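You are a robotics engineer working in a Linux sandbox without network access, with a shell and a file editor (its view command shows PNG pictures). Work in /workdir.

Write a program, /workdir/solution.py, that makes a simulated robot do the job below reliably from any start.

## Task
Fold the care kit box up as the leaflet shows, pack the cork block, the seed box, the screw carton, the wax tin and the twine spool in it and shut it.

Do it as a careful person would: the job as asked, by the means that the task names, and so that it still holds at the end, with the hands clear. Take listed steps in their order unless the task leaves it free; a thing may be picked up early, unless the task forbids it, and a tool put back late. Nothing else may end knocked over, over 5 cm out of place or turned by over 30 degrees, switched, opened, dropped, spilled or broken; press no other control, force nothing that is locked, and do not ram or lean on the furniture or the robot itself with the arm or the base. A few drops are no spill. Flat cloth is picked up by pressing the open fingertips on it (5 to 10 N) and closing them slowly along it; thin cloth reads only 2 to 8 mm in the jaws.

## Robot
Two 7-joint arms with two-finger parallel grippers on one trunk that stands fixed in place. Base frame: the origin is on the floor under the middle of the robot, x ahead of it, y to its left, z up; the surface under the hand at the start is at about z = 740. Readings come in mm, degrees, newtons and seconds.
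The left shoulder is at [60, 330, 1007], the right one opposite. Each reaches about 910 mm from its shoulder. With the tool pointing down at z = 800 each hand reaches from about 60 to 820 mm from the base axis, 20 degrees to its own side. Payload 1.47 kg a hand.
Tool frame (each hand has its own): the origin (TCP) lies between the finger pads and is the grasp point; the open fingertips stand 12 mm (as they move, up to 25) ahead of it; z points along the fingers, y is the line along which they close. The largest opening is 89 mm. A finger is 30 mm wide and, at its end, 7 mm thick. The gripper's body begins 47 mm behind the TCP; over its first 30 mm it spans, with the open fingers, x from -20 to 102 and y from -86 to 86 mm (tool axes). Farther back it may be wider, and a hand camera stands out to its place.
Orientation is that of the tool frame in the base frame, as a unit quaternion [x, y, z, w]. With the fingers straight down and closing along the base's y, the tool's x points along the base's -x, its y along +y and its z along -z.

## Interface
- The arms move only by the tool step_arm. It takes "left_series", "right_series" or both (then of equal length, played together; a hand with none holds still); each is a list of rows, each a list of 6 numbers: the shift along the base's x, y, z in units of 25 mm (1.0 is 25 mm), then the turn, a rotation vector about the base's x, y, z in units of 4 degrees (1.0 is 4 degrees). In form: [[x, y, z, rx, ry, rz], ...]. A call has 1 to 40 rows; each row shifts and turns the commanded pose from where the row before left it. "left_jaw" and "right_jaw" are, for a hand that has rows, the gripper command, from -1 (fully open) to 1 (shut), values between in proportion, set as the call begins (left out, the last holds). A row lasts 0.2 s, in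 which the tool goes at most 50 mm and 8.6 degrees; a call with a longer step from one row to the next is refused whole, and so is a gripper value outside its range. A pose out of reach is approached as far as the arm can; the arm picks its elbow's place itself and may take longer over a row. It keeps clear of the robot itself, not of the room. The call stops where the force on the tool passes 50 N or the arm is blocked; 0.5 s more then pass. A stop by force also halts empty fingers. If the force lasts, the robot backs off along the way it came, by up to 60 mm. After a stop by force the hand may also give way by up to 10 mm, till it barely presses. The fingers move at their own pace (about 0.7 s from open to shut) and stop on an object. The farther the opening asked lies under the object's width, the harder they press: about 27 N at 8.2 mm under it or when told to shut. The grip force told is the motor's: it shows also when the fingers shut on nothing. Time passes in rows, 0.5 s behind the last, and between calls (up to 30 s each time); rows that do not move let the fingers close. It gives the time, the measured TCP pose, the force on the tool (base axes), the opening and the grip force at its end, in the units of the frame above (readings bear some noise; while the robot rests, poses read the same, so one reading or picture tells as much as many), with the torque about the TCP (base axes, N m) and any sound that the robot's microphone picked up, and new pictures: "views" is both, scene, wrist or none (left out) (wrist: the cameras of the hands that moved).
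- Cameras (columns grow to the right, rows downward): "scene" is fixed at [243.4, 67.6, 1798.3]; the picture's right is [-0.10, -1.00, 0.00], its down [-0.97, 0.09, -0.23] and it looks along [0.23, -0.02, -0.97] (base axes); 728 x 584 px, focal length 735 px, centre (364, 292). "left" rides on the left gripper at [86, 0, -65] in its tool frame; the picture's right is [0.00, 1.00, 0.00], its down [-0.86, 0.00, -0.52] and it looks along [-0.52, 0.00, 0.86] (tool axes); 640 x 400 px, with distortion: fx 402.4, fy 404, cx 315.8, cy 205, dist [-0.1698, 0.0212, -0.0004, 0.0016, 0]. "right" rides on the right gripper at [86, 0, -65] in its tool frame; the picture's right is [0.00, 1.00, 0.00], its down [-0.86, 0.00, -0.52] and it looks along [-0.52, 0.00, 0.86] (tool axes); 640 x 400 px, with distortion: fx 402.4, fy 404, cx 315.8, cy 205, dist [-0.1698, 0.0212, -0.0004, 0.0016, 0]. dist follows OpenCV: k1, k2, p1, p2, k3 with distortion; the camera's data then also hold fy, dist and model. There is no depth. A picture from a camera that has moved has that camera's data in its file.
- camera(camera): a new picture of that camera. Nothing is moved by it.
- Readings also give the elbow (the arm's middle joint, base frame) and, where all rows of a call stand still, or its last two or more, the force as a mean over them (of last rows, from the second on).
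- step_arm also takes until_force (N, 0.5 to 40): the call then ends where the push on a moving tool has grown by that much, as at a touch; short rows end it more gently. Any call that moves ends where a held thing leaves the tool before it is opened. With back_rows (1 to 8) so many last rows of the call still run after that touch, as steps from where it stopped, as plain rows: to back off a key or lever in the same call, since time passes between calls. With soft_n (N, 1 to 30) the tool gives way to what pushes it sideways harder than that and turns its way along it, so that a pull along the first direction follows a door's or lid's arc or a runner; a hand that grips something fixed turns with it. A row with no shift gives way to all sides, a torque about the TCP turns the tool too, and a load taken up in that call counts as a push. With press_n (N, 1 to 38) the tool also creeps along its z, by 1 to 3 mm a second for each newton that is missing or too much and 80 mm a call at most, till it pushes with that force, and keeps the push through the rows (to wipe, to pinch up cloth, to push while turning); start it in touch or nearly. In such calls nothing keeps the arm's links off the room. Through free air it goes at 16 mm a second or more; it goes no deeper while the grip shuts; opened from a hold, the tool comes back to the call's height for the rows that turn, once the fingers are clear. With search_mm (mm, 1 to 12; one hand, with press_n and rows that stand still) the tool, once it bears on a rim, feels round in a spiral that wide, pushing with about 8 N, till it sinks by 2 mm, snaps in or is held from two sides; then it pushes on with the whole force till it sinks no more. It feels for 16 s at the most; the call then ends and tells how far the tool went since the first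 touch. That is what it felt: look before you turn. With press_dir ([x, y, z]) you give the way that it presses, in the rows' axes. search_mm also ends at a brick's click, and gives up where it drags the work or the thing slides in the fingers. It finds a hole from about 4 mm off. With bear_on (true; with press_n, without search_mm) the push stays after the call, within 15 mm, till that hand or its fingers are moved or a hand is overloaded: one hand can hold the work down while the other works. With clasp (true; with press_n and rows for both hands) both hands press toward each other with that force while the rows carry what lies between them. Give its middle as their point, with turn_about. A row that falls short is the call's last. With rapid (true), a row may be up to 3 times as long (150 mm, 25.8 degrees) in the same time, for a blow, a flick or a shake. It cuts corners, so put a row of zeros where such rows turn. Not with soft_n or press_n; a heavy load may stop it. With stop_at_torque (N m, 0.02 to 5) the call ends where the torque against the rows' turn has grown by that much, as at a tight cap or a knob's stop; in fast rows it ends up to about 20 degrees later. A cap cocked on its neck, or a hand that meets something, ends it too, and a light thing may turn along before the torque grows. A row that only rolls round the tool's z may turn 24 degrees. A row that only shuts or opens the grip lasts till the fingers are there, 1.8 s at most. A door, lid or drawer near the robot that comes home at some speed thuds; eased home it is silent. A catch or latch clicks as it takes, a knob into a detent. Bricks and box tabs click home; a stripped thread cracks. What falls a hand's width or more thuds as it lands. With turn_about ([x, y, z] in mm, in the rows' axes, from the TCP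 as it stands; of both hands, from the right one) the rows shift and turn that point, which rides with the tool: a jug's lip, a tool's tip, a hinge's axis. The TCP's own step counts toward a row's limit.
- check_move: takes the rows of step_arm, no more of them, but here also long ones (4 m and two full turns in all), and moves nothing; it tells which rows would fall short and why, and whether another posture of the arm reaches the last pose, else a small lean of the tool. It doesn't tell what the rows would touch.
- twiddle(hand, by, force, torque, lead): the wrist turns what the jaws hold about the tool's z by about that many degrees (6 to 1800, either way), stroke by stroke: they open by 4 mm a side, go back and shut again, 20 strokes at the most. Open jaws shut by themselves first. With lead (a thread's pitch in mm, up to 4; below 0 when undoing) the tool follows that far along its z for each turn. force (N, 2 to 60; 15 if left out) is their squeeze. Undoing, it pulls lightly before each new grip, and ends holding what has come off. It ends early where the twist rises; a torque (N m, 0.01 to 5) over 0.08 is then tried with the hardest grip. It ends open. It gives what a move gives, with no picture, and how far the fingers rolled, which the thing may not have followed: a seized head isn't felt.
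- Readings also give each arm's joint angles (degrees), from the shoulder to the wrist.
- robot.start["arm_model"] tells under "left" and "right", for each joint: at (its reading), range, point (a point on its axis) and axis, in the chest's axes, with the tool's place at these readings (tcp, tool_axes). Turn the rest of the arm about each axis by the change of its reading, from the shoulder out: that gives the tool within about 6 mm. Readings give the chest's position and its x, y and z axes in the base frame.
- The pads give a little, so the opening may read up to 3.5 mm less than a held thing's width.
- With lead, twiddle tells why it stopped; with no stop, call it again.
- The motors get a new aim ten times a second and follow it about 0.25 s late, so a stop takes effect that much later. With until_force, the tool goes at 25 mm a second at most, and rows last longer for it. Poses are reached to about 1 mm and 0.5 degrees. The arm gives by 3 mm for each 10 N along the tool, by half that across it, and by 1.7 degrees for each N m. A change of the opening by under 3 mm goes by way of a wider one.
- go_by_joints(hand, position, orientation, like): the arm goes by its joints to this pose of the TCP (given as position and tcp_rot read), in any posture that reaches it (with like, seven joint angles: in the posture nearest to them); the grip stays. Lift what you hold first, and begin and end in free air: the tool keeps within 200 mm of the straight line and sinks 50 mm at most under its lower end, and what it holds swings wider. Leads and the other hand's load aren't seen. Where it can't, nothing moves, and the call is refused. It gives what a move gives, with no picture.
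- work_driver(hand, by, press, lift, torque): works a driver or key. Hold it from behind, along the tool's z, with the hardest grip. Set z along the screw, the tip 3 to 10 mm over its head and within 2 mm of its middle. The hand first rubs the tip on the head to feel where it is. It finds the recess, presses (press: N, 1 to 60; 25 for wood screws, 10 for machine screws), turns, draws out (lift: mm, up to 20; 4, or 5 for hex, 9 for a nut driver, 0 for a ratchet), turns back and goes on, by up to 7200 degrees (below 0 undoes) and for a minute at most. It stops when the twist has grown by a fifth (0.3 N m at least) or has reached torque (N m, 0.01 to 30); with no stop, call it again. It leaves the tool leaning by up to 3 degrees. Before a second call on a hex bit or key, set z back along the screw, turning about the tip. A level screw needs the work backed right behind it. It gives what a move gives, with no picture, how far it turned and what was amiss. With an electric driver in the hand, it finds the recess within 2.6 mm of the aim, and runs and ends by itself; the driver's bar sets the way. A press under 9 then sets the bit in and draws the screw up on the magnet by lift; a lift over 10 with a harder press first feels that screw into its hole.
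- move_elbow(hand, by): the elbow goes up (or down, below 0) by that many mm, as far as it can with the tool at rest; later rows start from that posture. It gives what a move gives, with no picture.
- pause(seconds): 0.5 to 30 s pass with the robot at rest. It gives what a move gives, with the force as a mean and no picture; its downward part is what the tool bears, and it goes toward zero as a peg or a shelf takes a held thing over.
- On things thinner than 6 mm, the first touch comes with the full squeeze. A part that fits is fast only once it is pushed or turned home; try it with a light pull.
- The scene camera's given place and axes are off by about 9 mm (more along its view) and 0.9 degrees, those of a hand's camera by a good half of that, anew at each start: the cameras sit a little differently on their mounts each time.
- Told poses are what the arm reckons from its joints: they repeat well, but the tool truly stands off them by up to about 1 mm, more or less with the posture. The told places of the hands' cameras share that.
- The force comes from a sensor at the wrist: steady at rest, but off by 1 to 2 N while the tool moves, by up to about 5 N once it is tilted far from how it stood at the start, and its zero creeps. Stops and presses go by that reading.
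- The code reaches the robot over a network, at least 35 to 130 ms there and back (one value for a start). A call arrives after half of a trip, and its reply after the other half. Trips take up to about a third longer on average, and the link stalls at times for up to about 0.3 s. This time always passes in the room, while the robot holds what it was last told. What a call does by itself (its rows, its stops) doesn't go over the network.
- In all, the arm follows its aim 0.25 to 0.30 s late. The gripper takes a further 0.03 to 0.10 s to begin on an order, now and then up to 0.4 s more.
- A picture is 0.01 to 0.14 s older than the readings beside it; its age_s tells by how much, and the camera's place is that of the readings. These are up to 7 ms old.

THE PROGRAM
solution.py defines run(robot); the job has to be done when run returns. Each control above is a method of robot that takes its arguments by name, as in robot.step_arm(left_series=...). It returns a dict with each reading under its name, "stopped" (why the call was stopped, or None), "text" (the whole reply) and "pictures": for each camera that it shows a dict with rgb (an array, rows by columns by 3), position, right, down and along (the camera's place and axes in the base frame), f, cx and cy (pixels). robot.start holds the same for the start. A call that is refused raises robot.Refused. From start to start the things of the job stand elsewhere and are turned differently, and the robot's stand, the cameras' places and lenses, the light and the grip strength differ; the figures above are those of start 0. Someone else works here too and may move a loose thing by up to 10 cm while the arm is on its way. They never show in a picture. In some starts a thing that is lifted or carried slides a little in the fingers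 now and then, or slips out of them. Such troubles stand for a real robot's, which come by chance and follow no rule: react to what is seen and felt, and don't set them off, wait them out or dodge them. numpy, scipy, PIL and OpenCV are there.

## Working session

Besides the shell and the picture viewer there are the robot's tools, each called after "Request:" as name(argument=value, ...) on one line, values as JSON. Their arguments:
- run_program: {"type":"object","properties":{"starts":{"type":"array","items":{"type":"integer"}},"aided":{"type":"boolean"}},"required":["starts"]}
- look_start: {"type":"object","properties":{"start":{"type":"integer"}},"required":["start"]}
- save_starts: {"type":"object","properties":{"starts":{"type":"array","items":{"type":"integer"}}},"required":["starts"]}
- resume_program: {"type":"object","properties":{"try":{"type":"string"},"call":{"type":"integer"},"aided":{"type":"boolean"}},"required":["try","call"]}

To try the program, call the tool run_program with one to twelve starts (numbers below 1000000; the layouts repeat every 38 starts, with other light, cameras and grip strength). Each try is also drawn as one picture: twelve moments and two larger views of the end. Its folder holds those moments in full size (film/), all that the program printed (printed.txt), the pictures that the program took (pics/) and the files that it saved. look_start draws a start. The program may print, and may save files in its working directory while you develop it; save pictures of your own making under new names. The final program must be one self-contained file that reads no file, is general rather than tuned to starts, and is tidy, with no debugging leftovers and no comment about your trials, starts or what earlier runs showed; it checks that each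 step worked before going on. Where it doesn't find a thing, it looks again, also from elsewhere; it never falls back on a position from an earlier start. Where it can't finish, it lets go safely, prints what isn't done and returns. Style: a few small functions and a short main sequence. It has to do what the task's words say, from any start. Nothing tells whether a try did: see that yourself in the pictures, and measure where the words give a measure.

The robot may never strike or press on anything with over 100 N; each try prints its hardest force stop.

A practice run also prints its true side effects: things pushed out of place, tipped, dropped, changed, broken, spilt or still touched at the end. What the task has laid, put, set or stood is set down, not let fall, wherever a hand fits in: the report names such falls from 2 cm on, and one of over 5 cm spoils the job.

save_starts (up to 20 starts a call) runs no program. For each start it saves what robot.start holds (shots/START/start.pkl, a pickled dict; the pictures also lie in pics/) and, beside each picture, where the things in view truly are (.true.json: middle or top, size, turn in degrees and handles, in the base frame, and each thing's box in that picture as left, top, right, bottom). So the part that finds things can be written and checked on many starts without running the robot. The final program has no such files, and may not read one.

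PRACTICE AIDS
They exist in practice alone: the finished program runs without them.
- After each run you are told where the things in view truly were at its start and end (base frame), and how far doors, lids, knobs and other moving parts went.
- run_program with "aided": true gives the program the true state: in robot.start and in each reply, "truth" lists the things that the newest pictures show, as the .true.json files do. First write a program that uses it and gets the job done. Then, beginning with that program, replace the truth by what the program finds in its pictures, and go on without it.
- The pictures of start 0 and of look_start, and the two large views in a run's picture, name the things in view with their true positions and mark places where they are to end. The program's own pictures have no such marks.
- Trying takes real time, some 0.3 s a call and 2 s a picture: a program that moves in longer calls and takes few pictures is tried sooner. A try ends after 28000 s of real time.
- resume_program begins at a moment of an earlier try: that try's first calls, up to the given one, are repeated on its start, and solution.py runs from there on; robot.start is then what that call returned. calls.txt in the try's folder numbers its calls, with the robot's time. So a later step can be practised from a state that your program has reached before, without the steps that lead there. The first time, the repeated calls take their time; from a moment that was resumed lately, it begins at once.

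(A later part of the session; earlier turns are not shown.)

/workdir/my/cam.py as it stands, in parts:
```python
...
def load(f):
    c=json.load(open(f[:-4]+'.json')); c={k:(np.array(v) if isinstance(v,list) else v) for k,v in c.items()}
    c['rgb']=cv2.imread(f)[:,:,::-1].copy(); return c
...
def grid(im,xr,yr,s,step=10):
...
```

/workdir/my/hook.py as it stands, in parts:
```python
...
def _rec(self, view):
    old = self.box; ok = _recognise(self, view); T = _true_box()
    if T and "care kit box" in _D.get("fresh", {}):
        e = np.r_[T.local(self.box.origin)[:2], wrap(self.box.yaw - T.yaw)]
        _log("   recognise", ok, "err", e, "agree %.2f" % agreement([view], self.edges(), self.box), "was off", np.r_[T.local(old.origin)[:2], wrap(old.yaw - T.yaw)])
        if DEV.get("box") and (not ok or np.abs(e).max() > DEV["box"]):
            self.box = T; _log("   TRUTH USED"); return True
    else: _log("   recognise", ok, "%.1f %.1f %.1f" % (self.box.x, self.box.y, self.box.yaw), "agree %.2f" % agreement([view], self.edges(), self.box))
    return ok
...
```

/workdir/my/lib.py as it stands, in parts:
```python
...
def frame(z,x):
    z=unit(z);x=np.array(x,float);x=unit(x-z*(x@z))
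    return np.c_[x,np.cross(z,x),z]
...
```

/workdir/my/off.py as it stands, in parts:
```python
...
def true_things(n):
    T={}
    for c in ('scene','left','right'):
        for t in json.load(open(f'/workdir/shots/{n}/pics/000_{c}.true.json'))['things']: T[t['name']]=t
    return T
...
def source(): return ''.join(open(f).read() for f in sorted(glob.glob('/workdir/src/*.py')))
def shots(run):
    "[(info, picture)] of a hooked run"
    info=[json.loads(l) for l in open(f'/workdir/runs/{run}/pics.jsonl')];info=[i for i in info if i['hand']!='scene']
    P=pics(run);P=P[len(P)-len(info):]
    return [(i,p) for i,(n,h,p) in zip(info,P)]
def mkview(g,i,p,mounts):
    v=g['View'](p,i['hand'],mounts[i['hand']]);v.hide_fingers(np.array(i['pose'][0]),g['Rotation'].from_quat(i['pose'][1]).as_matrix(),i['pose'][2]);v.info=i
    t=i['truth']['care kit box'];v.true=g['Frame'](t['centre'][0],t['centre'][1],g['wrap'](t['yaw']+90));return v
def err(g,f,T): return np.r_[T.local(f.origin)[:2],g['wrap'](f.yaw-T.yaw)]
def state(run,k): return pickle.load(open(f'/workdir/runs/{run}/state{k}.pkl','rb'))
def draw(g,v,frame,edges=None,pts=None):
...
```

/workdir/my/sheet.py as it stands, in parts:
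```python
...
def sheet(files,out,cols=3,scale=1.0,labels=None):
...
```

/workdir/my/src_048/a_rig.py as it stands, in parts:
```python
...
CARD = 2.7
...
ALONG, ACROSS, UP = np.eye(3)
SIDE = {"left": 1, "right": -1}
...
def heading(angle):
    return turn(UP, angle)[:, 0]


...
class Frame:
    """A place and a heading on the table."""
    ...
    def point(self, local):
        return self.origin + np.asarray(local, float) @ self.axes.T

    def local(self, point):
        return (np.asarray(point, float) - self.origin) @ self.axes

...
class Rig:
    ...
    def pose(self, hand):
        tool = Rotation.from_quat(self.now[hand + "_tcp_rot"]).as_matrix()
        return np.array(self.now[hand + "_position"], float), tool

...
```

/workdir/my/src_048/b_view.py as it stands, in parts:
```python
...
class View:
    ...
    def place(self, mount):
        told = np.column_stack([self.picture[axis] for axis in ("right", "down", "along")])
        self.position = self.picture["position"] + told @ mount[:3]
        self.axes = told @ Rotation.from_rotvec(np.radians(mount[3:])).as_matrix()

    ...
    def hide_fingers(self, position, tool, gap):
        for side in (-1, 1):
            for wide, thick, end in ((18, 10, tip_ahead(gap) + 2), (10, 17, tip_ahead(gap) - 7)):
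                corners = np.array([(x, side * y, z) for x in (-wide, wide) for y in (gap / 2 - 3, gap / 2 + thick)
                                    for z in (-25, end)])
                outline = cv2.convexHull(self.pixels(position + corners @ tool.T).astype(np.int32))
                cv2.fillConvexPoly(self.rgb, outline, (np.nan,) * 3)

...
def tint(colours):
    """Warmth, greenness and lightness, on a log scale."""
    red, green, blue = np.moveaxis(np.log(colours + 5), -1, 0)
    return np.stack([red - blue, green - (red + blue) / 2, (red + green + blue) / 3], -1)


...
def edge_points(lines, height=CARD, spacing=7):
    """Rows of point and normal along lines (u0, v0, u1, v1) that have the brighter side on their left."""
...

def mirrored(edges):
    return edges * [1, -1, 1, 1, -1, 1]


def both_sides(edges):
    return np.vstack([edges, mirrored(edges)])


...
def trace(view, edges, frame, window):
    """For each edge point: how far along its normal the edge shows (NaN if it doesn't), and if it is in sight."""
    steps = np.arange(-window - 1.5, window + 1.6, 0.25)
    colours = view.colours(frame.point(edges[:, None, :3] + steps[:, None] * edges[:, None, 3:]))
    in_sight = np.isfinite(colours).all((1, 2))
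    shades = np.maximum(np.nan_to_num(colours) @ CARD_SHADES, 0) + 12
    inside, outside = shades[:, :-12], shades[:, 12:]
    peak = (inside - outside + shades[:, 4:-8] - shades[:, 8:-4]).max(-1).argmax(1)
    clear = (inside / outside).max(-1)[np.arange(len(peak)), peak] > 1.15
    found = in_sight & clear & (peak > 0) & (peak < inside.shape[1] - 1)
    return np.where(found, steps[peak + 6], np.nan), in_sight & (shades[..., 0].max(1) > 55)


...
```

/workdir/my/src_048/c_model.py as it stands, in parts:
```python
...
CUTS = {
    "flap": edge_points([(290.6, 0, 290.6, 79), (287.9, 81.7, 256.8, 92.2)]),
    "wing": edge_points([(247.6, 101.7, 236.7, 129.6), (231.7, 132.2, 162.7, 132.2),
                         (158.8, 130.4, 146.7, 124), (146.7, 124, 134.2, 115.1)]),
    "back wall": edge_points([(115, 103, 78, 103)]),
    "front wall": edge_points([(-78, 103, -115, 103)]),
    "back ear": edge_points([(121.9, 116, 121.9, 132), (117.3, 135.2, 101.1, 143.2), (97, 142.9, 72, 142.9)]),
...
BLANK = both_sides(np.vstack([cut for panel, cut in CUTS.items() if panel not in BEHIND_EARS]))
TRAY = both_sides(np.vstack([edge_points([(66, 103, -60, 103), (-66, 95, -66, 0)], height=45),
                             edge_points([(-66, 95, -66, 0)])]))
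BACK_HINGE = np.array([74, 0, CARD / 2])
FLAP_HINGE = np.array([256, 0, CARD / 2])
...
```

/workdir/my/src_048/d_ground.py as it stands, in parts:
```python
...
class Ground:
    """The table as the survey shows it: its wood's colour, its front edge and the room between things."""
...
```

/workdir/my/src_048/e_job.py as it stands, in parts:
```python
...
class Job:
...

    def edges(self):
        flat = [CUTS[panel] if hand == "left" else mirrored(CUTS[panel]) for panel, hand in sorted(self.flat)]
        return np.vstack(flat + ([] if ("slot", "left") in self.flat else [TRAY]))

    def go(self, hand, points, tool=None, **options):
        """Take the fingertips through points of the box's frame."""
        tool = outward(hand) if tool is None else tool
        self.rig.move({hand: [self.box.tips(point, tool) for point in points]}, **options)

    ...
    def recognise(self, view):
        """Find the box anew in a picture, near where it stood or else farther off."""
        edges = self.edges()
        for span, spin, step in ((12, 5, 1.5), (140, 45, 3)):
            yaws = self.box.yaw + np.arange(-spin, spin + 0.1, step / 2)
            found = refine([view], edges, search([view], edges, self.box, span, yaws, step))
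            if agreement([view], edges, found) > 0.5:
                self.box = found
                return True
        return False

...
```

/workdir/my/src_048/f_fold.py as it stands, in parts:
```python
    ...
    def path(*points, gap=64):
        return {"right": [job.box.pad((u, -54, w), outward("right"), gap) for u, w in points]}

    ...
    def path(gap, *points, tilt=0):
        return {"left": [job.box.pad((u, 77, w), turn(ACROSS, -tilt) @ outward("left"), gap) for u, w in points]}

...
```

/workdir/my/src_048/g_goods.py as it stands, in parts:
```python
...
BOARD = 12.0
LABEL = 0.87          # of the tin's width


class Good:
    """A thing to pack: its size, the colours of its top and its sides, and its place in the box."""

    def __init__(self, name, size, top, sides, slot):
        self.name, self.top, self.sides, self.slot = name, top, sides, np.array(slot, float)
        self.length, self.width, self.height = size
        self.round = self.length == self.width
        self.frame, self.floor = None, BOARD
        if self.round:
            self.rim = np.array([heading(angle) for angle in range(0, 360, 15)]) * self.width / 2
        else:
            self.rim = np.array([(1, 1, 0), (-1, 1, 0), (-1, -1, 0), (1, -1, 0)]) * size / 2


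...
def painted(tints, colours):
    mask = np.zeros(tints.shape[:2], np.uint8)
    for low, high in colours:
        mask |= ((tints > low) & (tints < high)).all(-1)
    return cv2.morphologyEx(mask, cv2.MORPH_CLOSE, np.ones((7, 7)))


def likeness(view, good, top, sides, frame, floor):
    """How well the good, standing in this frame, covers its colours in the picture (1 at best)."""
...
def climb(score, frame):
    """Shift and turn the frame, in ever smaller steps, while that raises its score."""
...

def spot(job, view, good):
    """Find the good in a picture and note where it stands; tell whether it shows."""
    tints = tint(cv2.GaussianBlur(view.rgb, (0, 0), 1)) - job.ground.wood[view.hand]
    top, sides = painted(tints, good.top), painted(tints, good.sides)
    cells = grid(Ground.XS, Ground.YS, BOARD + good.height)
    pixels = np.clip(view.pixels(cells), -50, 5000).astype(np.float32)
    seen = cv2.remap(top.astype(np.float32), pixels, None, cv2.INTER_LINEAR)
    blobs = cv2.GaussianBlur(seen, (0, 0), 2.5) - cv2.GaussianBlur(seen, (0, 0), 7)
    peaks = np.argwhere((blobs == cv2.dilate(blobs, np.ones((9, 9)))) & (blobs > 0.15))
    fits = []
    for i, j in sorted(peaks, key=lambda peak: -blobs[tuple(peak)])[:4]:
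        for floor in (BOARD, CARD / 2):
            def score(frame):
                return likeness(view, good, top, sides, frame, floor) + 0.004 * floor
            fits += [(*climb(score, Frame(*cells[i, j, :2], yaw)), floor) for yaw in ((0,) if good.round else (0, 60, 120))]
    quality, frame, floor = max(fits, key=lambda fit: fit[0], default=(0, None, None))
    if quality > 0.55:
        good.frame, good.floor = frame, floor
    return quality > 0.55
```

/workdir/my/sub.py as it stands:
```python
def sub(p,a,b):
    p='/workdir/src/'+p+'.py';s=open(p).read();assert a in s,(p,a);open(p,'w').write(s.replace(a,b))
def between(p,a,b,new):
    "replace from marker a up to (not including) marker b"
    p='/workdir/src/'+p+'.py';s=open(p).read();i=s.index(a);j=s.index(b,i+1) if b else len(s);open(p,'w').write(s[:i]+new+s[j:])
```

View /workdir/my/a.png

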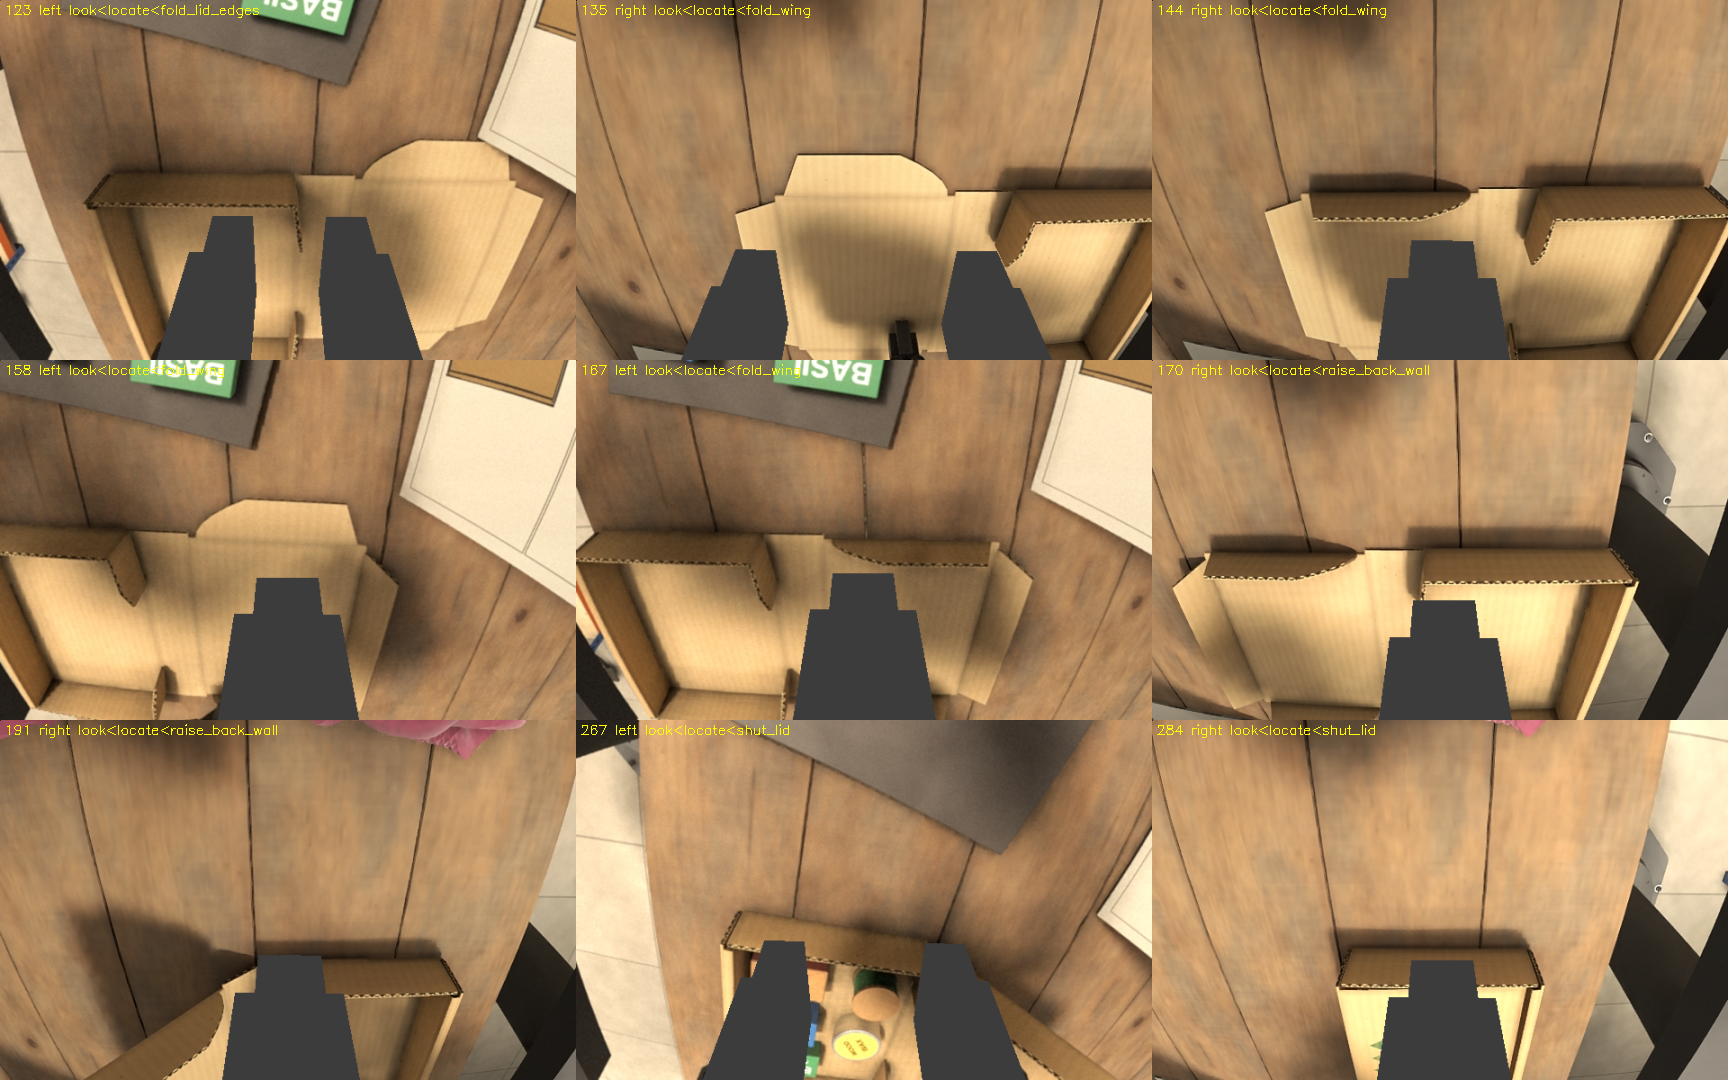

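```bash
cd /workdir; cat > /tmp/e.py <<'E'
import sys; sys.path.insert(0,'/workdir/my')
from sub import *
between('c_model','TRAY = both_sides','BACK_HINGE','''# What the left camera sees of the folded tray: the near side's top, the front wall's top, the far side's foot.
TRAY = np.vstack([edge_points([(62, 103, -60, 103)], height=44.8),
                  edge_points([(-75.4, 90, -75.4, -90), (-68.1, -90, -68.1, 90)], height=46, spacing=14),
                  edge_points([(-56, -99.3, 56, -99.3)], spacing=14)])
''')
sub('c_model','(115, 103, 78, 103)','(115, 101.7, 78, 101.7)')
sub('c_model','(-78, 103, -115, 103)','(-78, 101.7, -115, 101.7)')
sub('b_view','''    colours = view.colours(frame.point(edges[:, None, :3] + steps[:, None] * edges[:, None, 3:]))
''','''    lines = edges[:, None, :3] + steps[:, None] * edges[:, None, 3:]
    along = np.cross(edges[:, None, 3:], UP)
    colours = np.mean([view.colours(frame.point(lines + shift * along)) for shift in (-2.4, -1.2, 0, 1.2, 2.4)], 0)
''')
sub('b_view','''def mirrored(edges):
    return edges * [1, -1, 1, 1, -1, 1]


def both_sides(edges):
    return np.vstack([edges, mirrored(edges)])
''','''def on_side(hand, edges):
    """Edges on the left of the box, or their twins on the right."""
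    return edges * np.tile([1, SIDE[hand], 1], 2)


def both_sides(edges):
    return np.vstack([on_side(hand, edges) for hand in SIDE])
''')
between('e_job','    def edges(self):','    def go(','''    def edges(self, hand):
        """The box's edges that this hand's camera can go by."""
        flat = [on_side(side, CUTS[panel]) for panel, side in sorted(self.flat)]
        return np.vstack(flat + ([] if ("slot", hand) in self.flat else [on_side(hand, TRAY)]))

''')
sub('e_job','edges = self.edges()','edges = self.edges(view.hand)')
E
python3 /tmp/e.py; sed -i 's/self.edges()/self.edges(view.hand)/g' my/hook.py
cat > /tmp/t2.py <<'E'
import sys; sys.path.insert(0,'/workdir/my')
from off import *; from sheet import sheet
g={}; exec(source(),g)
rng=np.random.default_rng(0)
ims=[];lab=[]
for run in ['048_start7','048_start4','048_start12','048_start3']:
    st=state(run,5); flat=set(st['flat']); k=0
    J=g['Job'].__new__(g['Job']); J.flat=flat
    for i,p in shots(run):
        if i['n']>=st['n'] and ('locate' in i['where']):
            k+=1
            if k==3: J.flat-={('wing','right')}
            if k==4: J.flat-={('flap','right'),('flap','left')}
            if k==5: J.flat-={('wing','left')}
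            if k==7: J.flat=set()
            v=mkview(g,i,p,st['mounts']); T=v.true; out=[]
            for d in (4,60):
                J.box=g['Frame'](T.x+rng.uniform(-d,d),T.y+rng.uniform(-d,d),T.yaw+rng.uniform(-d,d)/3)
                t=time.time(); ok=J.recognise(v); out+=[ok,err(g,J.box,T),'%.2f'%g['agreement']([v],J.edges(v.hand),J.box),'%.1fs'%(time.time()-t)]
            print(run,i['n'],i['hand'],k,*out)
            if run=='048_start12': ims.append(draw(g,v,T,J.edges(v.hand))); lab.append('%d %s'%(i['n'],i['hand']))
sheet(ims[:9],'/workdir/my/a.png',3,0.9,lab)
E
python3 /tmp/t2.py
```

```text
048_start7 123 left 1 True [-0.2 -1.3  0.8] 0.91 0.1s True [-0.2 -1.3  0.8] 0.91 0.2s
048_start7 135 right 2 True [-1.1 -1.6  0.5] 1.00 0.1s True [-1.1 -1.5  0.5] 1.00 0.2s
048_start7 144 right 3 True [-0.8 -1.   0.8] 1.00 0.1s True [-0.8 -1.   0.8] 1.00 0.2s
048_start7 158 left 4 True [ 0.1 -3.7  0.3] 0.71 0.1s True [ 0.1 -3.7  0.3] 0.71 0.2s
048_start7 167 left 5 True [ 0.5 -2.4  0.6] 0.90 0.0s True [ 0.5 -2.5  0.6] 0.90 0.1s
048_start7 170 right 6 True [-0.2  0.2  0.4] 1.00 0.0s True [-0.2  0.2  0.4] 1.00 0.1s
048_start7 191 right 7 True [-0.6 -1.5  0.5] 1.00 0.0s True [ -0.2 -35.1  -0. ] 0.79 0.1s
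048_start7 267 left 8 False [ 0.8 -1.3 -0.3] 0.25 0.1s False [ 46.8 -32.7   4.9] 0.00 0.1s
048_start7 284 right 9 True [-2.   3.1  2.1] 0.88 0.0s True [ -0.6 -32.6   0.5] 0.78 0.1s
048_start7 286 left 10 False [-1.3 -2.8 -0.1] 0.13 0.1s False [ 35.6 -32.3 -17.9] 0.00 0.1s
048_start4 118 left 1 True [-0.3  0.7  0.4] 0.87 0.1s True [-0.3  0.7  0.4] 0.87 0.1s
048_start4 130 right 2 True [-1.2  0.4  0. ] 1.00 0.1s True [-1.2  0.4  0. ] 0.97 0.2s
048_start4 139 right 3 True [-2.2 -0.5  0.1] 0.76 0.1s True [-2.3 -0.5  0.1] 0.70 0.2s
048_start4 153 left 4 True [-1.3 -0.1 -0.4] 0.66 0.1s True [-1.3 -0.1 -0.4] 0.66 0.2s
048_start4 162 left 5 True [-1.4 -0.4 -0. ] 0.58 0.0s True [-1.3 -0.5 -0. ] 0.62 0.1s
048_start4 165 right 6 True [-0.1 -0.2  0. ] 1.00 0.0s True [-0.1 -0.2  0.1] 1.00 0.1s
048_start4 186 right 7 True [-0.8 -0.5 -0.3] 1.00 0.0s True [ -0.9 -31.7  -0.4] 0.83 0.1s
048_start4 278 left 8 True [-0.1  0.6 -0.9] 0.80 0.0s True [ 0.4 28.7 -0.8] 0.83 0.1s
048_start4 295 right 9 False [-3.7  1.9  0.3] 0.50 0.1s False [-56.6  26.3 -19.4] 0.00 0.1s
048_start4 297 left 10 False [2.1 0.1 1.1] 0.24 0.1s False [-52.1  41.  -17.3] 0.00 0.1s
048_start12 119 left 1 True [ 1.1 -0.6 -0.5] 0.96 0.1s True [ 1.1 -0.6 -0.5] 0.96 0.2s
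048_start12 131 right 2 True [ 0.2  1.3 -0.4] 0.95 0.1s True [ 0.2  1.2 -0.4] 0.95 0.2s
048_start12 140 right 3 True [ 0.1  0.6 -0.2] 1.00 0.1s True [ 0.1  0.6 -0.2] 1.00 0.2s
048_start12 154 left 4 True [ 0.2  0.4 -0.6] 0.91 0.1s True [ 0.2  0.4 -0.6] 0.91 0.2s
048_start12 163 left 5 True [-0.2 -0.9 -0.4] 0.76 0.0s True [-0.2 -0.8 -0.3] 0.76 0.1s
048_start12 166 right 6 True [ 0.3  0.3 -0.6] 1.00 0.0s True [ 0.3  0.3 -0.6] 1.00 0.1s
048_start12 187 right 7 True [ 0.7 -0.1 -0.2] 1.00 0.0s True [  0.7 -32.4  -0.3] 0.53 0.1s
048_start12 263 left 8 False [-0.1  3.8  0.7] 0.00 0.1s False [-22.9 -27.6  14.5] 0.00 0.1s
048_start12 280 right 9 True [  0.4 -30.4  -0.2] 0.80 0.1s False [ 59.4 -22.1 -12.7] 0.00 0.1s
048_start12 282 left 10 True [ 0.4 -4.6 -0.7] 0.52 0.0s True [ 0.4 -4.7 -0.6] 0.52 0.1s
048_start3 115 left 1 True [-0.1 -1.   0.9] 0.94 0.1s True [-0.2 -1.   0.9] 0.94 0.2s
048_start3 127 right 2 True [-0.8 -1.4  0.4] 0.99 0.1s True [-0.8 -1.3  0.4] 0.99 0.2s
048_start3 136 right 3 True [-0.3 -0.6  0.5] 1.00 0.1s True [-0.4 -0.6  0.5] 1.00 0.2s
048_start3 150 left 4 True [-0.7 -3.1  0.3] 1.00 0.1s True [-0.7 -3.1  0.3] 1.00 0.1s
048_start3 159 left 5 True [ 0.5 -1.5  0.7] 0.86 0.0s True [ 0.5 -1.5  0.7] 0.86 0.1s
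048_start3 162 right 6 True [-0.2 -0.5  0.6] 1.00 0.0s True [-0.2 -0.4  0.6] 1.00 0.1s
```

View /workdir/my/a.png

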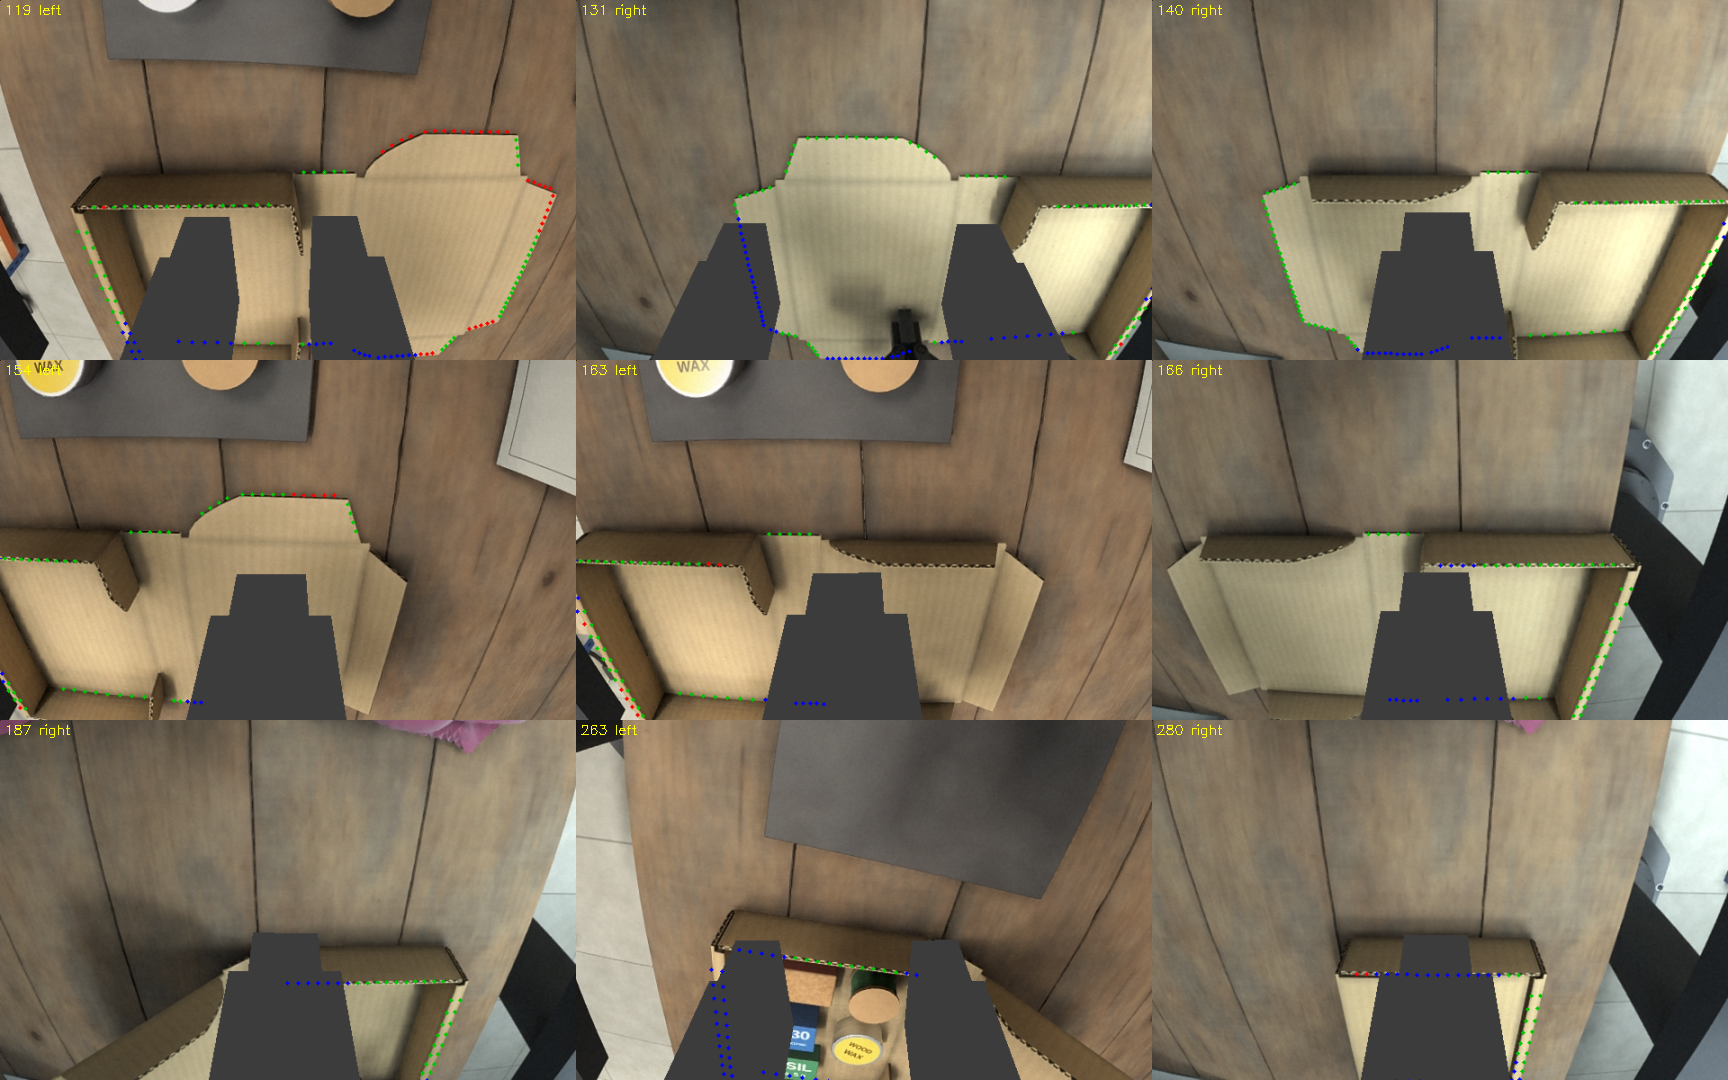

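```bash
cd /workdir; cat > /tmp/e.py <<'E'
import sys; sys.path.insert(0,'/workdir/my')
from sub import *
between('g_goods','def spot(',None,'''def floor_under(job, view, place):
    """The height of what a thing at this place stands on: the box's base, the grey board or the table."""
    u, v, _ = job.box.local(place.origin)
    if abs(u) < 70 and abs(v) < 100:
        return CARD
    tints = tint(view.colours(place.point([40 * CIRCLE + BOARD * UP]))) - job.ground.wood[view.hand]
    grey = (tints[..., 0] < -0.17) & (tints[..., 2] < 0.2)
    return BOARD if grey.sum() > 0.35 * np.isfinite(tints[..., 0]).sum() else 0.0


def spot(job, view, good):
    """Find the good in a picture and note where it stands; tell whether it shows."""
    tints = tint(cv2.GaussianBlur(view.rgb, (0, 0), 1)) - job.ground.wood[view.hand]
    top, sides = painted(tints, good.top), painted(tints, good.sides)
    cells = grid(Ground.XS, Ground.YS, BOARD + good.height)
    pixels = np.clip(view.pixels(cells), -50, 5000).astype(np.float32)
    seen = cv2.remap(top.astype(np.float32), pixels, None, cv2.INTER_LINEAR)
    blobs = cv2.GaussianBlur(seen, (0, 0), 2.5) - cv2.GaussianBlur(seen, (0, 0), 7)
    peaks = np.argwhere((blobs == cv2.dilate(blobs, np.ones((9, 9)))) & (blobs > 0.15))
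    fits = []
    for i, j in sorted(peaks, key=lambda peak: -blobs[tuple(peak)])[:4]:
        floor = floor_under(job, view, Frame(*cells[i, j, :2]))
        for yaw in (0,) if good.round else (0, 60, 120):
            start = Frame(*cells[i, j, :2], yaw)
            fits.append((*climb(lambda frame: likeness(view, good, top, sides, frame, floor), start), floor))
    quality, frame, floor = max(fits, key=lambda fit: fit[0], default=(0, None, None))
    if quality > 0.55:
        good.frame, good.floor = frame, floor
    return quality > 0.55
''')
sub('g_goods','''LABEL = 0.87          # of the tin's width
''','''LABEL = 0.85          # of the tin's width
CIRCLE = np.array([heading(angle) for angle in range(0, 360, 15)])
''')
sub('g_goods','''        if self.round:
            self.rim = np.array([heading(angle) for angle in range(0, 360, 15)]) * self.width / 2
        else:
            self.rim = np.array([(1, 1, 0), (-1, 1, 0), (-1, -1, 0), (1, -1, 0)]) * size / 2
''','''        self.rim = (CIRCLE if self.round else SQUARE) * size / 2
''')
sub('g_goods','''

class Good:''','''SQUARE = np.array([(1, 1, 0), (-1, 1, 0), (-1, -1, 0), (1, -1, 0)])


class Good:''')
E
python3 /tmp/e.py; sed -n 1,20p src/g_goods.py; cat my/cam.py; python3 - <<'E'
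import json
for t in json.load(open('/workdir/shots/3/pics/000_left.true.json'))['things']: print(t)
E
```

```text
# ---------------------------------------------------------------- the goods

# Ranges of warmth, greenness and lightness, counted from those of the table's wood.
ORANGE = (0.13, -0.02, -0.05), (0.6, 0.12, 9)
BROWN = (0.2, -0.09, -9), (0.9, 0.12, 9)
RED = (0.1, -0.6, -9), (0.9, -0.09, 0)
GREEN = (-1.0, 0.12, -9), (-0.1, 0.9, 9)
BLUE = (-3, -0.2, -9), (-0.65, 0.12, 9)
YELLOW = (-0.02, 0.14, -0.5), (3, 1.0, 9)
TAN = (0.03, 0.01, -0.35), (0.24, 0.12, 9)
BOARD = 12.0
LABEL = 0.85          # of the tin's width
CIRCLE = np.array([heading(angle) for angle in range(0, 360, 15)])
SQUARE = np.array([(1, 1, 0), (-1, 1, 0), (-1, -1, 0), (1, -1, 0)])


class Good:
    """A thing to pack: its size, the colours of its top and its sides, and its place in the box."""
import json,cv2,numpy as np
def load(f):
    c=json.load(open(f[:-4]+'.json')); c={k:(np.array(v) if isinstance(v,list) else v) for k,v in c.items()}
    c['rgb']=cv2.imread(f)[:,:,::-1].copy(); return c
def project(c,P):
    d=np.asarray(P,float)-c['position']
    z=d@c['along'];x=d@c['right']/z;y=d@c['down']/z
    if 'dist' in c:
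        k1,k2,p1,p2,k3=c['dist'];r=np.minimum(x*x+y*y,1.6);s=1+k1*r+k2*r*r+k3*r**3
        x,y=x*s+2*p1*x*y+p2*(r+2*x*x),y*s+p1*(r+2*y*y)+2*p2*x*y
    return np.stack([c['cx']+c['f']*x,c['cy']+c.get('fy',c['f'])*y],-1)
def ortho(c,o,yaw,xr,yr,z,s):
    a=np.radians(yaw);U=np.array([np.cos(a),np.sin(a),0]);V=np.array([-np.sin(a),np.cos(a),0])
    u=np.arange(xr[1],xr[0],-1/s);v=np.arange(yr[1],yr[0],-1/s)
    P=np.array([o[0],o[1],z])+u[:,None,None]*U+v[None,:,None]*V
    q=project(c,P).astype(np.float32)
    return cv2.remap(c['rgb'],q[...,0],q[...,1],cv2.INTER_CUBIC)
def grid(im,xr,yr,s,step=10):
    im=im.copy();g=im.copy()
    for u in range(int(np.ceil(xr[0]/step))*step,int(xr[1]),step):
        y=int(round((xr[1]-u)*s));cv2.line(g,(0,y),(im.shape[1],y),(0,0,255) if u%50 else (255,0,0),1)
        if u%20==0: cv2.putText(im,str(u),(0,y+4),0,.4,(255,255,255),1);cv2.putText(g,str(u),(0,y+4),0,.4,(255,255,255),1)
    for v in range(int(np.ceil(yr[0]/step))*step,int(yr[1]),step):
        x=int(round((yr[1]-v)*s));cv2.line(g,(x,0),(x,im.shape[0]),(0,0,255) if v%50 else (255,0,0),1)
        if v%20==0: cv2.putText(im,str(v),(x-10,12),0,.4,(255,255,255),1);cv2.putText(g,str(v),(x-10,12),0,.4,(255,255,255),1)
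    return cv2.addWeighted(im,.75,g,.25,0)
{'name': 'care kit box', 'centre': [530.0, -230.0, 741.0], 'size': [203.0, 148.0, 3.0], 'yaw': -90.0, 'tilt': 0, 'foot_top_z': [740.0, 743.0], 'box': [-27, 174, -7, 218]}
{'name': 'cork block', 'centre': [557.0, 103.0, 763.0], 'size': [60.0, 34.0, 22.0], 'yaw': 179.0, 'tilt': 0, 'foot_top_z': [752.0, 774.0], 'box': [148, 151, 204, 224]}
{'name': 'care kit box inside', 'top': [531.0, -230.0, 743.0], 'size': [176.0, 111.0], 'yaw': -90.0}
{'name': 'seed box', 'centre': [599.0, 10.0, 762.0], 'size': [58.0, 36.0, 20.0], 'yaw': -180.0, 'tilt': 0, 'foot_top_z': [752.0, 772.0], 'box': [61, 195, 121, 258]}
{'name': 'screw carton', 'centre': [504.0, 19.0, 765.0], 'size': [50.0, 32.0, 26.0], 'yaw': 171.0, 'tilt': 0, 'foot_top_z': [752.0, 778.0], 'box': [36, 94, 98, 170]}
{'name': 'wax tin', 'centre': [611.0, 190.0, 763.0], 'size': [46.0, 46.0, 22.0], 'yaw': 176.0, 'tilt': 0, 'foot_top_z': [752.0, 774.0], 'box': [255, 213, 307, 267]}
{'name': 'twine spool', 'centre': [516.0, 196.0, 767.0], 'size': [38.0, 38.0, 30.0], 'yaw': 176.0, 'tilt': 0, 'foot_top_z': [752.0, 782.0], 'box': [256, 113, 309, 173]}
{'name': 'goods board', 'centre': [558.0, 105.0, 746.0], 'size': [190.0, 280.0, 12.0], 'yaw': 176.0, 'tilt': 0, 'foot_top_z': [740.0, 752.0], 'box': [11, 54, 356, 274]}
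{'name': 'care kit box wall top', 'centre': [409.0, -231.0, 741.0], 'moves': 'turns', 'axis': [-0.01, 1.0, 0.0], 'pivot': [413.0, -231.0, 741.0], 'now': -0.0, 'shut_open': [90.0, 0.0]}
{'name': 'care kit box front wall', 'centre': [434.0, -231.0, 741.0], 'moves': 'turns', 'axis': [-0.01, 1.0, 0.0], 'pivot': [456.0, -231.0, 741.0], 'now': -0.0, 'shut_open': [90.0, 0.0]}
{'name': 'care kit box inner wall', 'centre': [385.0, -232.0, 741.0], 'handles': [[372.0, -232.0, 741.0]], 'moves': 'turns', 'axis': [-0.01, 1.0, 0.0], 'pivot': [406.0, -231.0, 741.0], 'now': -0.0, 'shut_open': [90.0, 0.0]}
{'name': 'care kit box left front ear', 'centre': [431.0, -108.0, 741.0], 'handles': [[410.0, -117.0, 741.0]], 'moves': 'turns', 'axis': [-0.01, 1.0, 0.0], 'pivot': [458.0, -107.0, 741.0], 'now': -0.0, 'shut_open': [90.0, 0.0]}
{'name': 'care kit box left side', 'centre': [529.0, -107.0, 741.0], 'moves': 'turns', 'axis': [1.0, 0.01, 0.0], 'pivot': [529.0, -129.0, 741.0], 'now': 0.0, 'shut_open': [90.0, 0.0], 'box': [-27, 86, 27, 217]}
{'name': 'care kit box right front ear', 'centre': [433.0, -354.0, 741.0], 'handles': [[412.0, -350.0, 741.0]], 'moves': 'turns', 'axis': [-0.01, 1.0, 0.0], 'pivot': [460.0, -355.0, 741.0], 'now': -0.0, 'shut_open': [90.0, 0.0]}
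{'name': 'care kit box right side', 'centre': [531.0, -354.0, 741.0], 'moves': 'turns', 'axis': [-1.0, -0.01, 0.0], 'pivot': [531.0, -332.0, 741.0], 'now': 0.0, 'shut_open': [90.0, 0.0]}
{'name': 'care kit box back wall', 'centre': [626.0, -230.0, 741.0], 'moves': 'turns', 'axis': [0.01, -1.0, 0.0], 'pivot': [604.0, -230.0, 741.0], 'now': -0.0, 'shut_open': [90.0, 0.0], 'box': [-27, 218, 7, 251]}
```

```bash
cd /workdir; cat > /tmp/t3.py <<'E'
import sys; sys.path.insert(0,'/workdir/my')
from off import *; from sheet import sheet
import cam
src=source().replace("    if quality > 0.55:\n        good.frame","    good.q=quality\n    if quality > 0.55:\n        good.frame")
g={}; exec(src,g)
class O: pass
def mkjob(box,wood):
    J=O(); J.box=box; J.ground=O(); J.ground.wood=wood; return J
for n in range(28):
    T=true_things(n); st=pickle.load(open(f'/workdir/shots/{n}/start.pkl','rb'))
    b=T['care kit box']; box=g['Frame'](b['centre'][0],b['centre'][1],b['yaw']+90)
    line='%2d'%n
    for hand in ('left','right'):
        v=g['View'](st['pictures'][hand],hand,np.zeros(6))
        v.hide_fingers(np.array(st[hand+'_position']),g['Rotation'].from_quat(st[hand+'_tcp_rot']).as_matrix(),88.8)
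        t=g['tint'](v.colours(g['grid'](np.arange(440,900,5.),np.arange(-600,600,5.),0))).reshape(-1,3); t=t[np.isfinite(t[:,0])]
        t=t[(t[:,0]>np.percentile(t[:,0],35))]; t=t[t[:,2]<np.percentile(t[:,2],60)]
        J=mkjob(g['Frame'](5000,0,0),{hand:np.median(t,0)})
        for d in g['GOODS']:
            G=g['Good'](*d); ok=g['spot'](J,v,G); tt=T[G.name]
            px=v.pixels(np.array(tt['centre'])); vis=np.isfinite(v.colours(np.array([[tt['centre']]],float))).all()
            e=np.hypot(G.frame.x-tt['centre'][0],G.frame.y-tt['centre'][1]) if ok else -1
            if vis: line+=' %s q%.2f e%.0f%s'%(G.name[:4],G.q,e,'' if G.floor==12 else 'F')
            elif G.q>0.4: line+=' [%s false q%.2f e%.0f]'%(G.name[:4],G.q,e)
        line+=' |'
    print(line)
E
python3 /tmp/t3.py 2>&1 | grep -v Warn
```

```text
 0 cork q0.89 e7 seed q1.03 e7 scre q1.01 e8 wax  q0.98 e6 twin q0.86 e6 | cork q0.80 e8 seed q0.97 e13 scre q1.00 e7 [twin false q0.45 e-1] |
 1 cork q0.89 e2 seed q0.99 e2 scre q1.00 e2 wax  q0.99 e2 twin q0.82 e3 | cork q0.85 e6 scre q0.67 e1113F wax  q0.99 e2 |
 2 cork q0.87 e7 seed q1.01 e7 scre q1.01 e7 wax  q0.97 e6 twin q0.79 e5 | cork q0.65 e13 wax  q1.04 e9 twin q0.80 e11 |
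 3 cork q0.50 e-1 seed q1.00 e5 scre q1.02 e5 wax  q1.03 e4 twin q0.89 e2 | cork q0.38 e-1 seed q0.98 e8 scre q1.00 e9 wax  q1.06 e13 |
 4 cork q0.85 e8 seed q1.00 e7 scre q0.99 e8 wax  q0.95 e9 twin q0.84 e9 | scre q0.93 e13 |
 5 cork q0.87 e2 seed q0.97 e2 scre q0.97 e2 wax  q1.01 e3 twin q0.81 e3 | |
 6 cork q0.89 e1 seed q0.83 e0 scre q1.00 e1 wax  q1.04 e3 twin q0.86 e4 | cork q0.84 e14 seed q1.02 e10 scre q1.01 e9 wax  q0.98 e12 |
 7 [cork false q0.56 e279] seed q0.81 e6 wax  q0.91 e1 [twin false q0.46 e-1] | cork q0.60 e14 seed q1.03 e12 scre q1.00 e11 wax  q0.96 e14 twin q0.67 e11 |
 8 cork q0.82 e9 seed q0.98 e7 scre q0.95 e5 wax  q0.89 e12 twin q0.70 e11 | cork q0.78 e4 wax  q0.94 e5 twin q0.36 e-1 |
 9 cork q0.80 e7 seed q0.98 e11 scre q0.95 e10 wax  q0.83 e2 twin q0.76 e6 | cork q0.55 e3 seed q1.01 e4 twin q0.76 e3 |
10 cork q0.87 e10 seed q0.99 e9 scre q0.98 e9 wax  q0.90 e7 twin q0.79 e6 | [cork false q0.48 e-1] [scre false q0.74 e1058] |
11 cork q0.47 e-1 seed q1.01 e5 scre q1.01 e5 wax  q0.97 e5 twin q0.84 e6 | cork q0.33 e-1 seed q1.01 e10 scre q0.94 e10 |
12 cork q0.90 e3 seed q0.99 e2 scre q1.01 e1 wax  q1.04 e5 twin q0.82 e4 | cork q0.80 e4 [seed false q0.45 e-1] scre q0.62 e10 wax  q1.02 e1 twin q0.80 e2 |
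13 cork q0.86 e14 seed q1.01 e15 scre q0.98 e13 wax  q0.91 e13 twin q0.80 e13 | cork q0.81 e12 seed q0.71 e10 scre q1.00 e9 wax  q1.04 e12 twin q0.72 e11 |
14 cork q0.50 e-1 seed q0.91 e4 scre q0.95 e6 wax  q0.30 e-1 twin q0.86 e7 | cork q0.00 e-1 wax  q1.01 e3 |
15 cork q0.79 e3 seed q0.97 e2 scre q1.00 e3 wax  q0.97 e5 twin q0.46 e-1 | wax  q1.02 e7 twin q0.71 e9 |
16 cork q0.92 e6 seed q0.99 e6 scre q0.95 e3 wax  q1.03 e6 twin q0.83 e4 | cork q0.87 e6 seed q1.00 e3 scre q0.99 e6 wax  q0.46 e-1 |
17 cork q0.87 e7 seed q1.02 e7 scre q1.02 e7 wax  q1.01 e6 twin q0.92 e7 | cork q0.71 e5 seed q0.99 e9 scre q1.01 e8 |
18 cork q0.91 e9 seed q0.97 e5 scre q0.98 e5 wax  q1.00 e10 twin q0.69 e6 | cork q0.84 e3 seed q0.62 e8 scre q0.84 e4 wax  q0.96 e4 twin q0.79 e2 |
19 cork q0.86 e5 seed q1.02 e3 scre q1.01 e3 wax  q1.03 e5 twin q0.79 e4 | cork q0.79 e9 seed q1.00 e10 scre q0.98 e11 twin q0.76 e11 |
20 cork q0.62 e3 seed q1.01 e0 scre q0.88 e1 wax  q1.03 e3 twin q0.82 e1 | seed q0.96 e5 wax  q0.99 e9 |
21 cork q0.88 e3 seed q1.00 e7 scre q0.98 e6 wax  q0.93 e4 twin q0.79 e6 | cork q0.86 e9 [seed false q0.42 e-1] wax  q1.01 e7 twin q0.78 e8 |
22 cork q0.57 e284F seed q1.01 e5 scre q1.01 e6 wax  q1.01 e9 twin q0.85 e10 | cork q0.36 e-1 seed q1.01 e8 scre q0.99 e6 wax  q0.98 e10 twin q0.70 e6 |
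23 cork q0.86 e4 seed q0.91 e4 scre q1.00 e2 wax  q1.01 e5 twin q0.79 e4 | cork q0.83 e11 wax  q1.03 e8 twin q0.76 e8 |
24 cork q0.77 e4 seed q1.01 e3 scre q1.00 e4 wax  q1.04 e3 twin q0.78 e2 | [seed false q0.43 e-1] wax  q1.01 e5 twin q0.80 e5 |
25 [cork false q0.45 e-1] | twin q0.73 e4 |
26 cork q0.86 e8 seed q0.66 e4 scre q0.98 e6 wax  q1.01 e4 twin q0.86 e4 | cork q0.87 e10 seed q0.90 e6 scre q0.99 e6 wax  q0.43 e-1 |
27 cork q0.87 e2 seed q1.01 e6 scre q0.98 e4 wax  q1.04 e5 twin q0.73 e6 | cork q0.79 e7 seed q1.00 e6 [scre false q0.78 e1042] wax  q1.02 e8 twin q0.70 e6 |
```

```bash
cd /workdir; cat > /tmp/t4.py <<'E'
import sys; sys.path.insert(0,'/workdir/my')
from off import *; from sheet import sheet
import cam,cv2
g={}; exec(source(),g)
ims=[];lab=[]
rows=[]
for n in range(28):
    T=true_things(n); st=pickle.load(open(f'/workdir/shots/{n}/start.pkl','rb'))
    hand='left'
    v=g['View'](st['pictures'][hand],hand,np.zeros(6))
    v.hide_fingers(np.array(st[hand+'_position']),g['Rotation'].from_quat(st[hand+'_tcp_rot']).as_matrix(),88.8)
    t=g['tint'](v.colours(g['grid'](np.arange(440,900,5.),np.arange(-600,600,5.),0))).reshape(-1,3); t=t[np.isfinite(t[:,0])]
    t=t[(t[:,0]>np.percentile(t[:,0],35))]; t=t[t[:,2]<np.percentile(t[:,2],60)]; wood=np.median(t,0)
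    s='%2d wood %s'%(n,np.round(wood,2).tolist())
    for name in ('cork block','twine spool'):
        c=np.array(T[name]['centre'])+[0,0,T[name]['size'][2]/2]
        P=c+np.array([[(x,y,0) for x in range(-6,7,2)] for y in range(-6,7,2)])
        tt=np.nanmedian(g['tint'](v.colours(P,1.5)),(0,1))-wood
        s+=' %s %s'%(name[:4],np.round(tt,2).tolist())
    print(s)
    if n in (3,11,14,15,22,20,0,8):
        c=v.pixels(np.array(T['goods board']['centre'])).astype(int)
        im=np.nan_to_num(v.rgb,nan=60)[...,::-1].astype(np.uint8)
        x0=np.clip(c[0]-200,0,240);y0=np.clip(c[1]-150,0,100)
        ims.append(im[y0:y0+300,x0:x0+400]);lab.append(str(n))
sheet(ims,'/workdir/my/a.png',4,1.1,lab)
E
python3 /tmp/t4.py 2>&1 | grep -v -i "Warn\|return"
```

```text
  tt=np.nanmedian(g['tint'](v.colours(P,1.5)),(0,1))-wood
 0 wood [0.4000000059604645, 0.0, 4.760000228881836] cork [0.23000000417232513, 0.029999999329447746, 0.23000000417232513] twin [0.12999999523162842, 0.03999999910593033, 0.3499999940395355]
 1 wood [0.46000000834465027, 0.03999999910593033, 4.639999866485596] cork [0.2199999988079071, 0.03999999910593033, 0.30000001192092896] twin [0.15000000596046448, 0.03999999910593033, 0.27000001072883606]
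 2 wood [0.4699999988079071, 0.019999999552965164, 4.840000152587891] cork [0.20999999344348907, 0.03999999910593033, 0.23000000417232513] twin [0.10000000149011612, 0.029999999329447746, 0.4000000059604645]
 3 wood [0.5299999713897705, 0.029999999329447746, 4.829999923706055] cork [0.25, 0.019999999552965164, -0.20000000298023224] twin [0.15000000596046448, 0.029999999329447746, 0.3400000035762787]
 4 wood [0.5, 0.009999999776482582, 4.75] cork [0.2199999988079071, 0.03999999910593033, 0.20999999344348907] twin [0.14000000059604645, 0.03999999910593033, 0.20000000298023224]
 5 wood [0.5199999809265137, 0.019999999552965164, 4.829999923706055] cork [0.18000000715255737, 0.03999999910593033, 0.3400000035762787] twin [0.09000000357627869, 0.03999999910593033, 0.4300000071525574]
 6 wood [0.4399999976158142, 0.009999999776482582, 4.75] cork [0.20999999344348907, 0.03999999910593033, 0.20000000298023224] twin [0.07999999821186066, 0.029999999329447746, 0.46000000834465027]
 7 wood [0.6100000143051147, 0.03999999910593033, 4.670000076293945] cork [nan, nan, nan] twin [nan, nan, nan]
 8 wood [0.4300000071525574, 0.05000000074505806, 4.789999961853027] cork [0.20999999344348907, 0.03999999910593033, 0.3700000047683716] twin [0.07999999821186066, 0.03999999910593033, 0.47999998927116394]
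 9 wood [0.4699999988079071, 0.019999999552965164, 4.880000114440918] cork [0.15000000596046448, 0.03999999910593033, 0.36000001430511475] twin [0.17000000178813934, 0.019999999552965164, -0.1899999976158142]
10 wood [0.47999998927116394, -0.009999999776482582, 4.809999942779541] cork [0.23000000417232513, 0.03999999910593033, 0.18000000715255737] twin [0.10999999940395355, 0.029999999329447746, 0.33000001311302185]
11 wood [0.5099999904632568, 0.029999999329447746, 4.960000038146973] cork [0.25, 0.019999999552965164, -0.15000000596046448] twin [0.05999999865889549, 0.07000000029802322, 0.3499999940395355]
12 wood [0.41999998688697815, 0.019999999552965164, 4.690000057220459] cork [0.20999999344348907, 0.03999999910593033, 0.28999999165534973] twin [0.14000000059604645, 0.03999999910593033, 0.23000000417232513]
13 wood [0.44999998807907104, 0.029999999329447746, 4.849999904632568] cork [0.1899999976158142, 0.029999999329447746, 0.30000001192092896] twin [0.10999999940395355, 0.019999999552965164, 0.4099999964237213]
14 wood [0.2199999988079071, 0.03999999910593033, 4.789999961853027] cork [0.23000000417232513, 0.009999999776482582, -0.07000000029802322] twin [0.11999999731779099, 0.029999999329447746, 0.3799999952316284]
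15 wood [0.4099999964237213, 0.029999999329447746, 5.010000228881836] cork [0.12999999523162842, 0.05999999865889549, 0.30000001192092896] twin [0.009999999776482582, 0.07000000029802322, 0.3700000047683716]
Traceback (most recent call last):
  File "/tmp/t4.py", line 22, in <module>
    c=v.pixels(np.array(T['goods board']['centre'])).astype(int)
                        ~^^^^^^^^^^^^^^^
KeyError: 'goods board'
```

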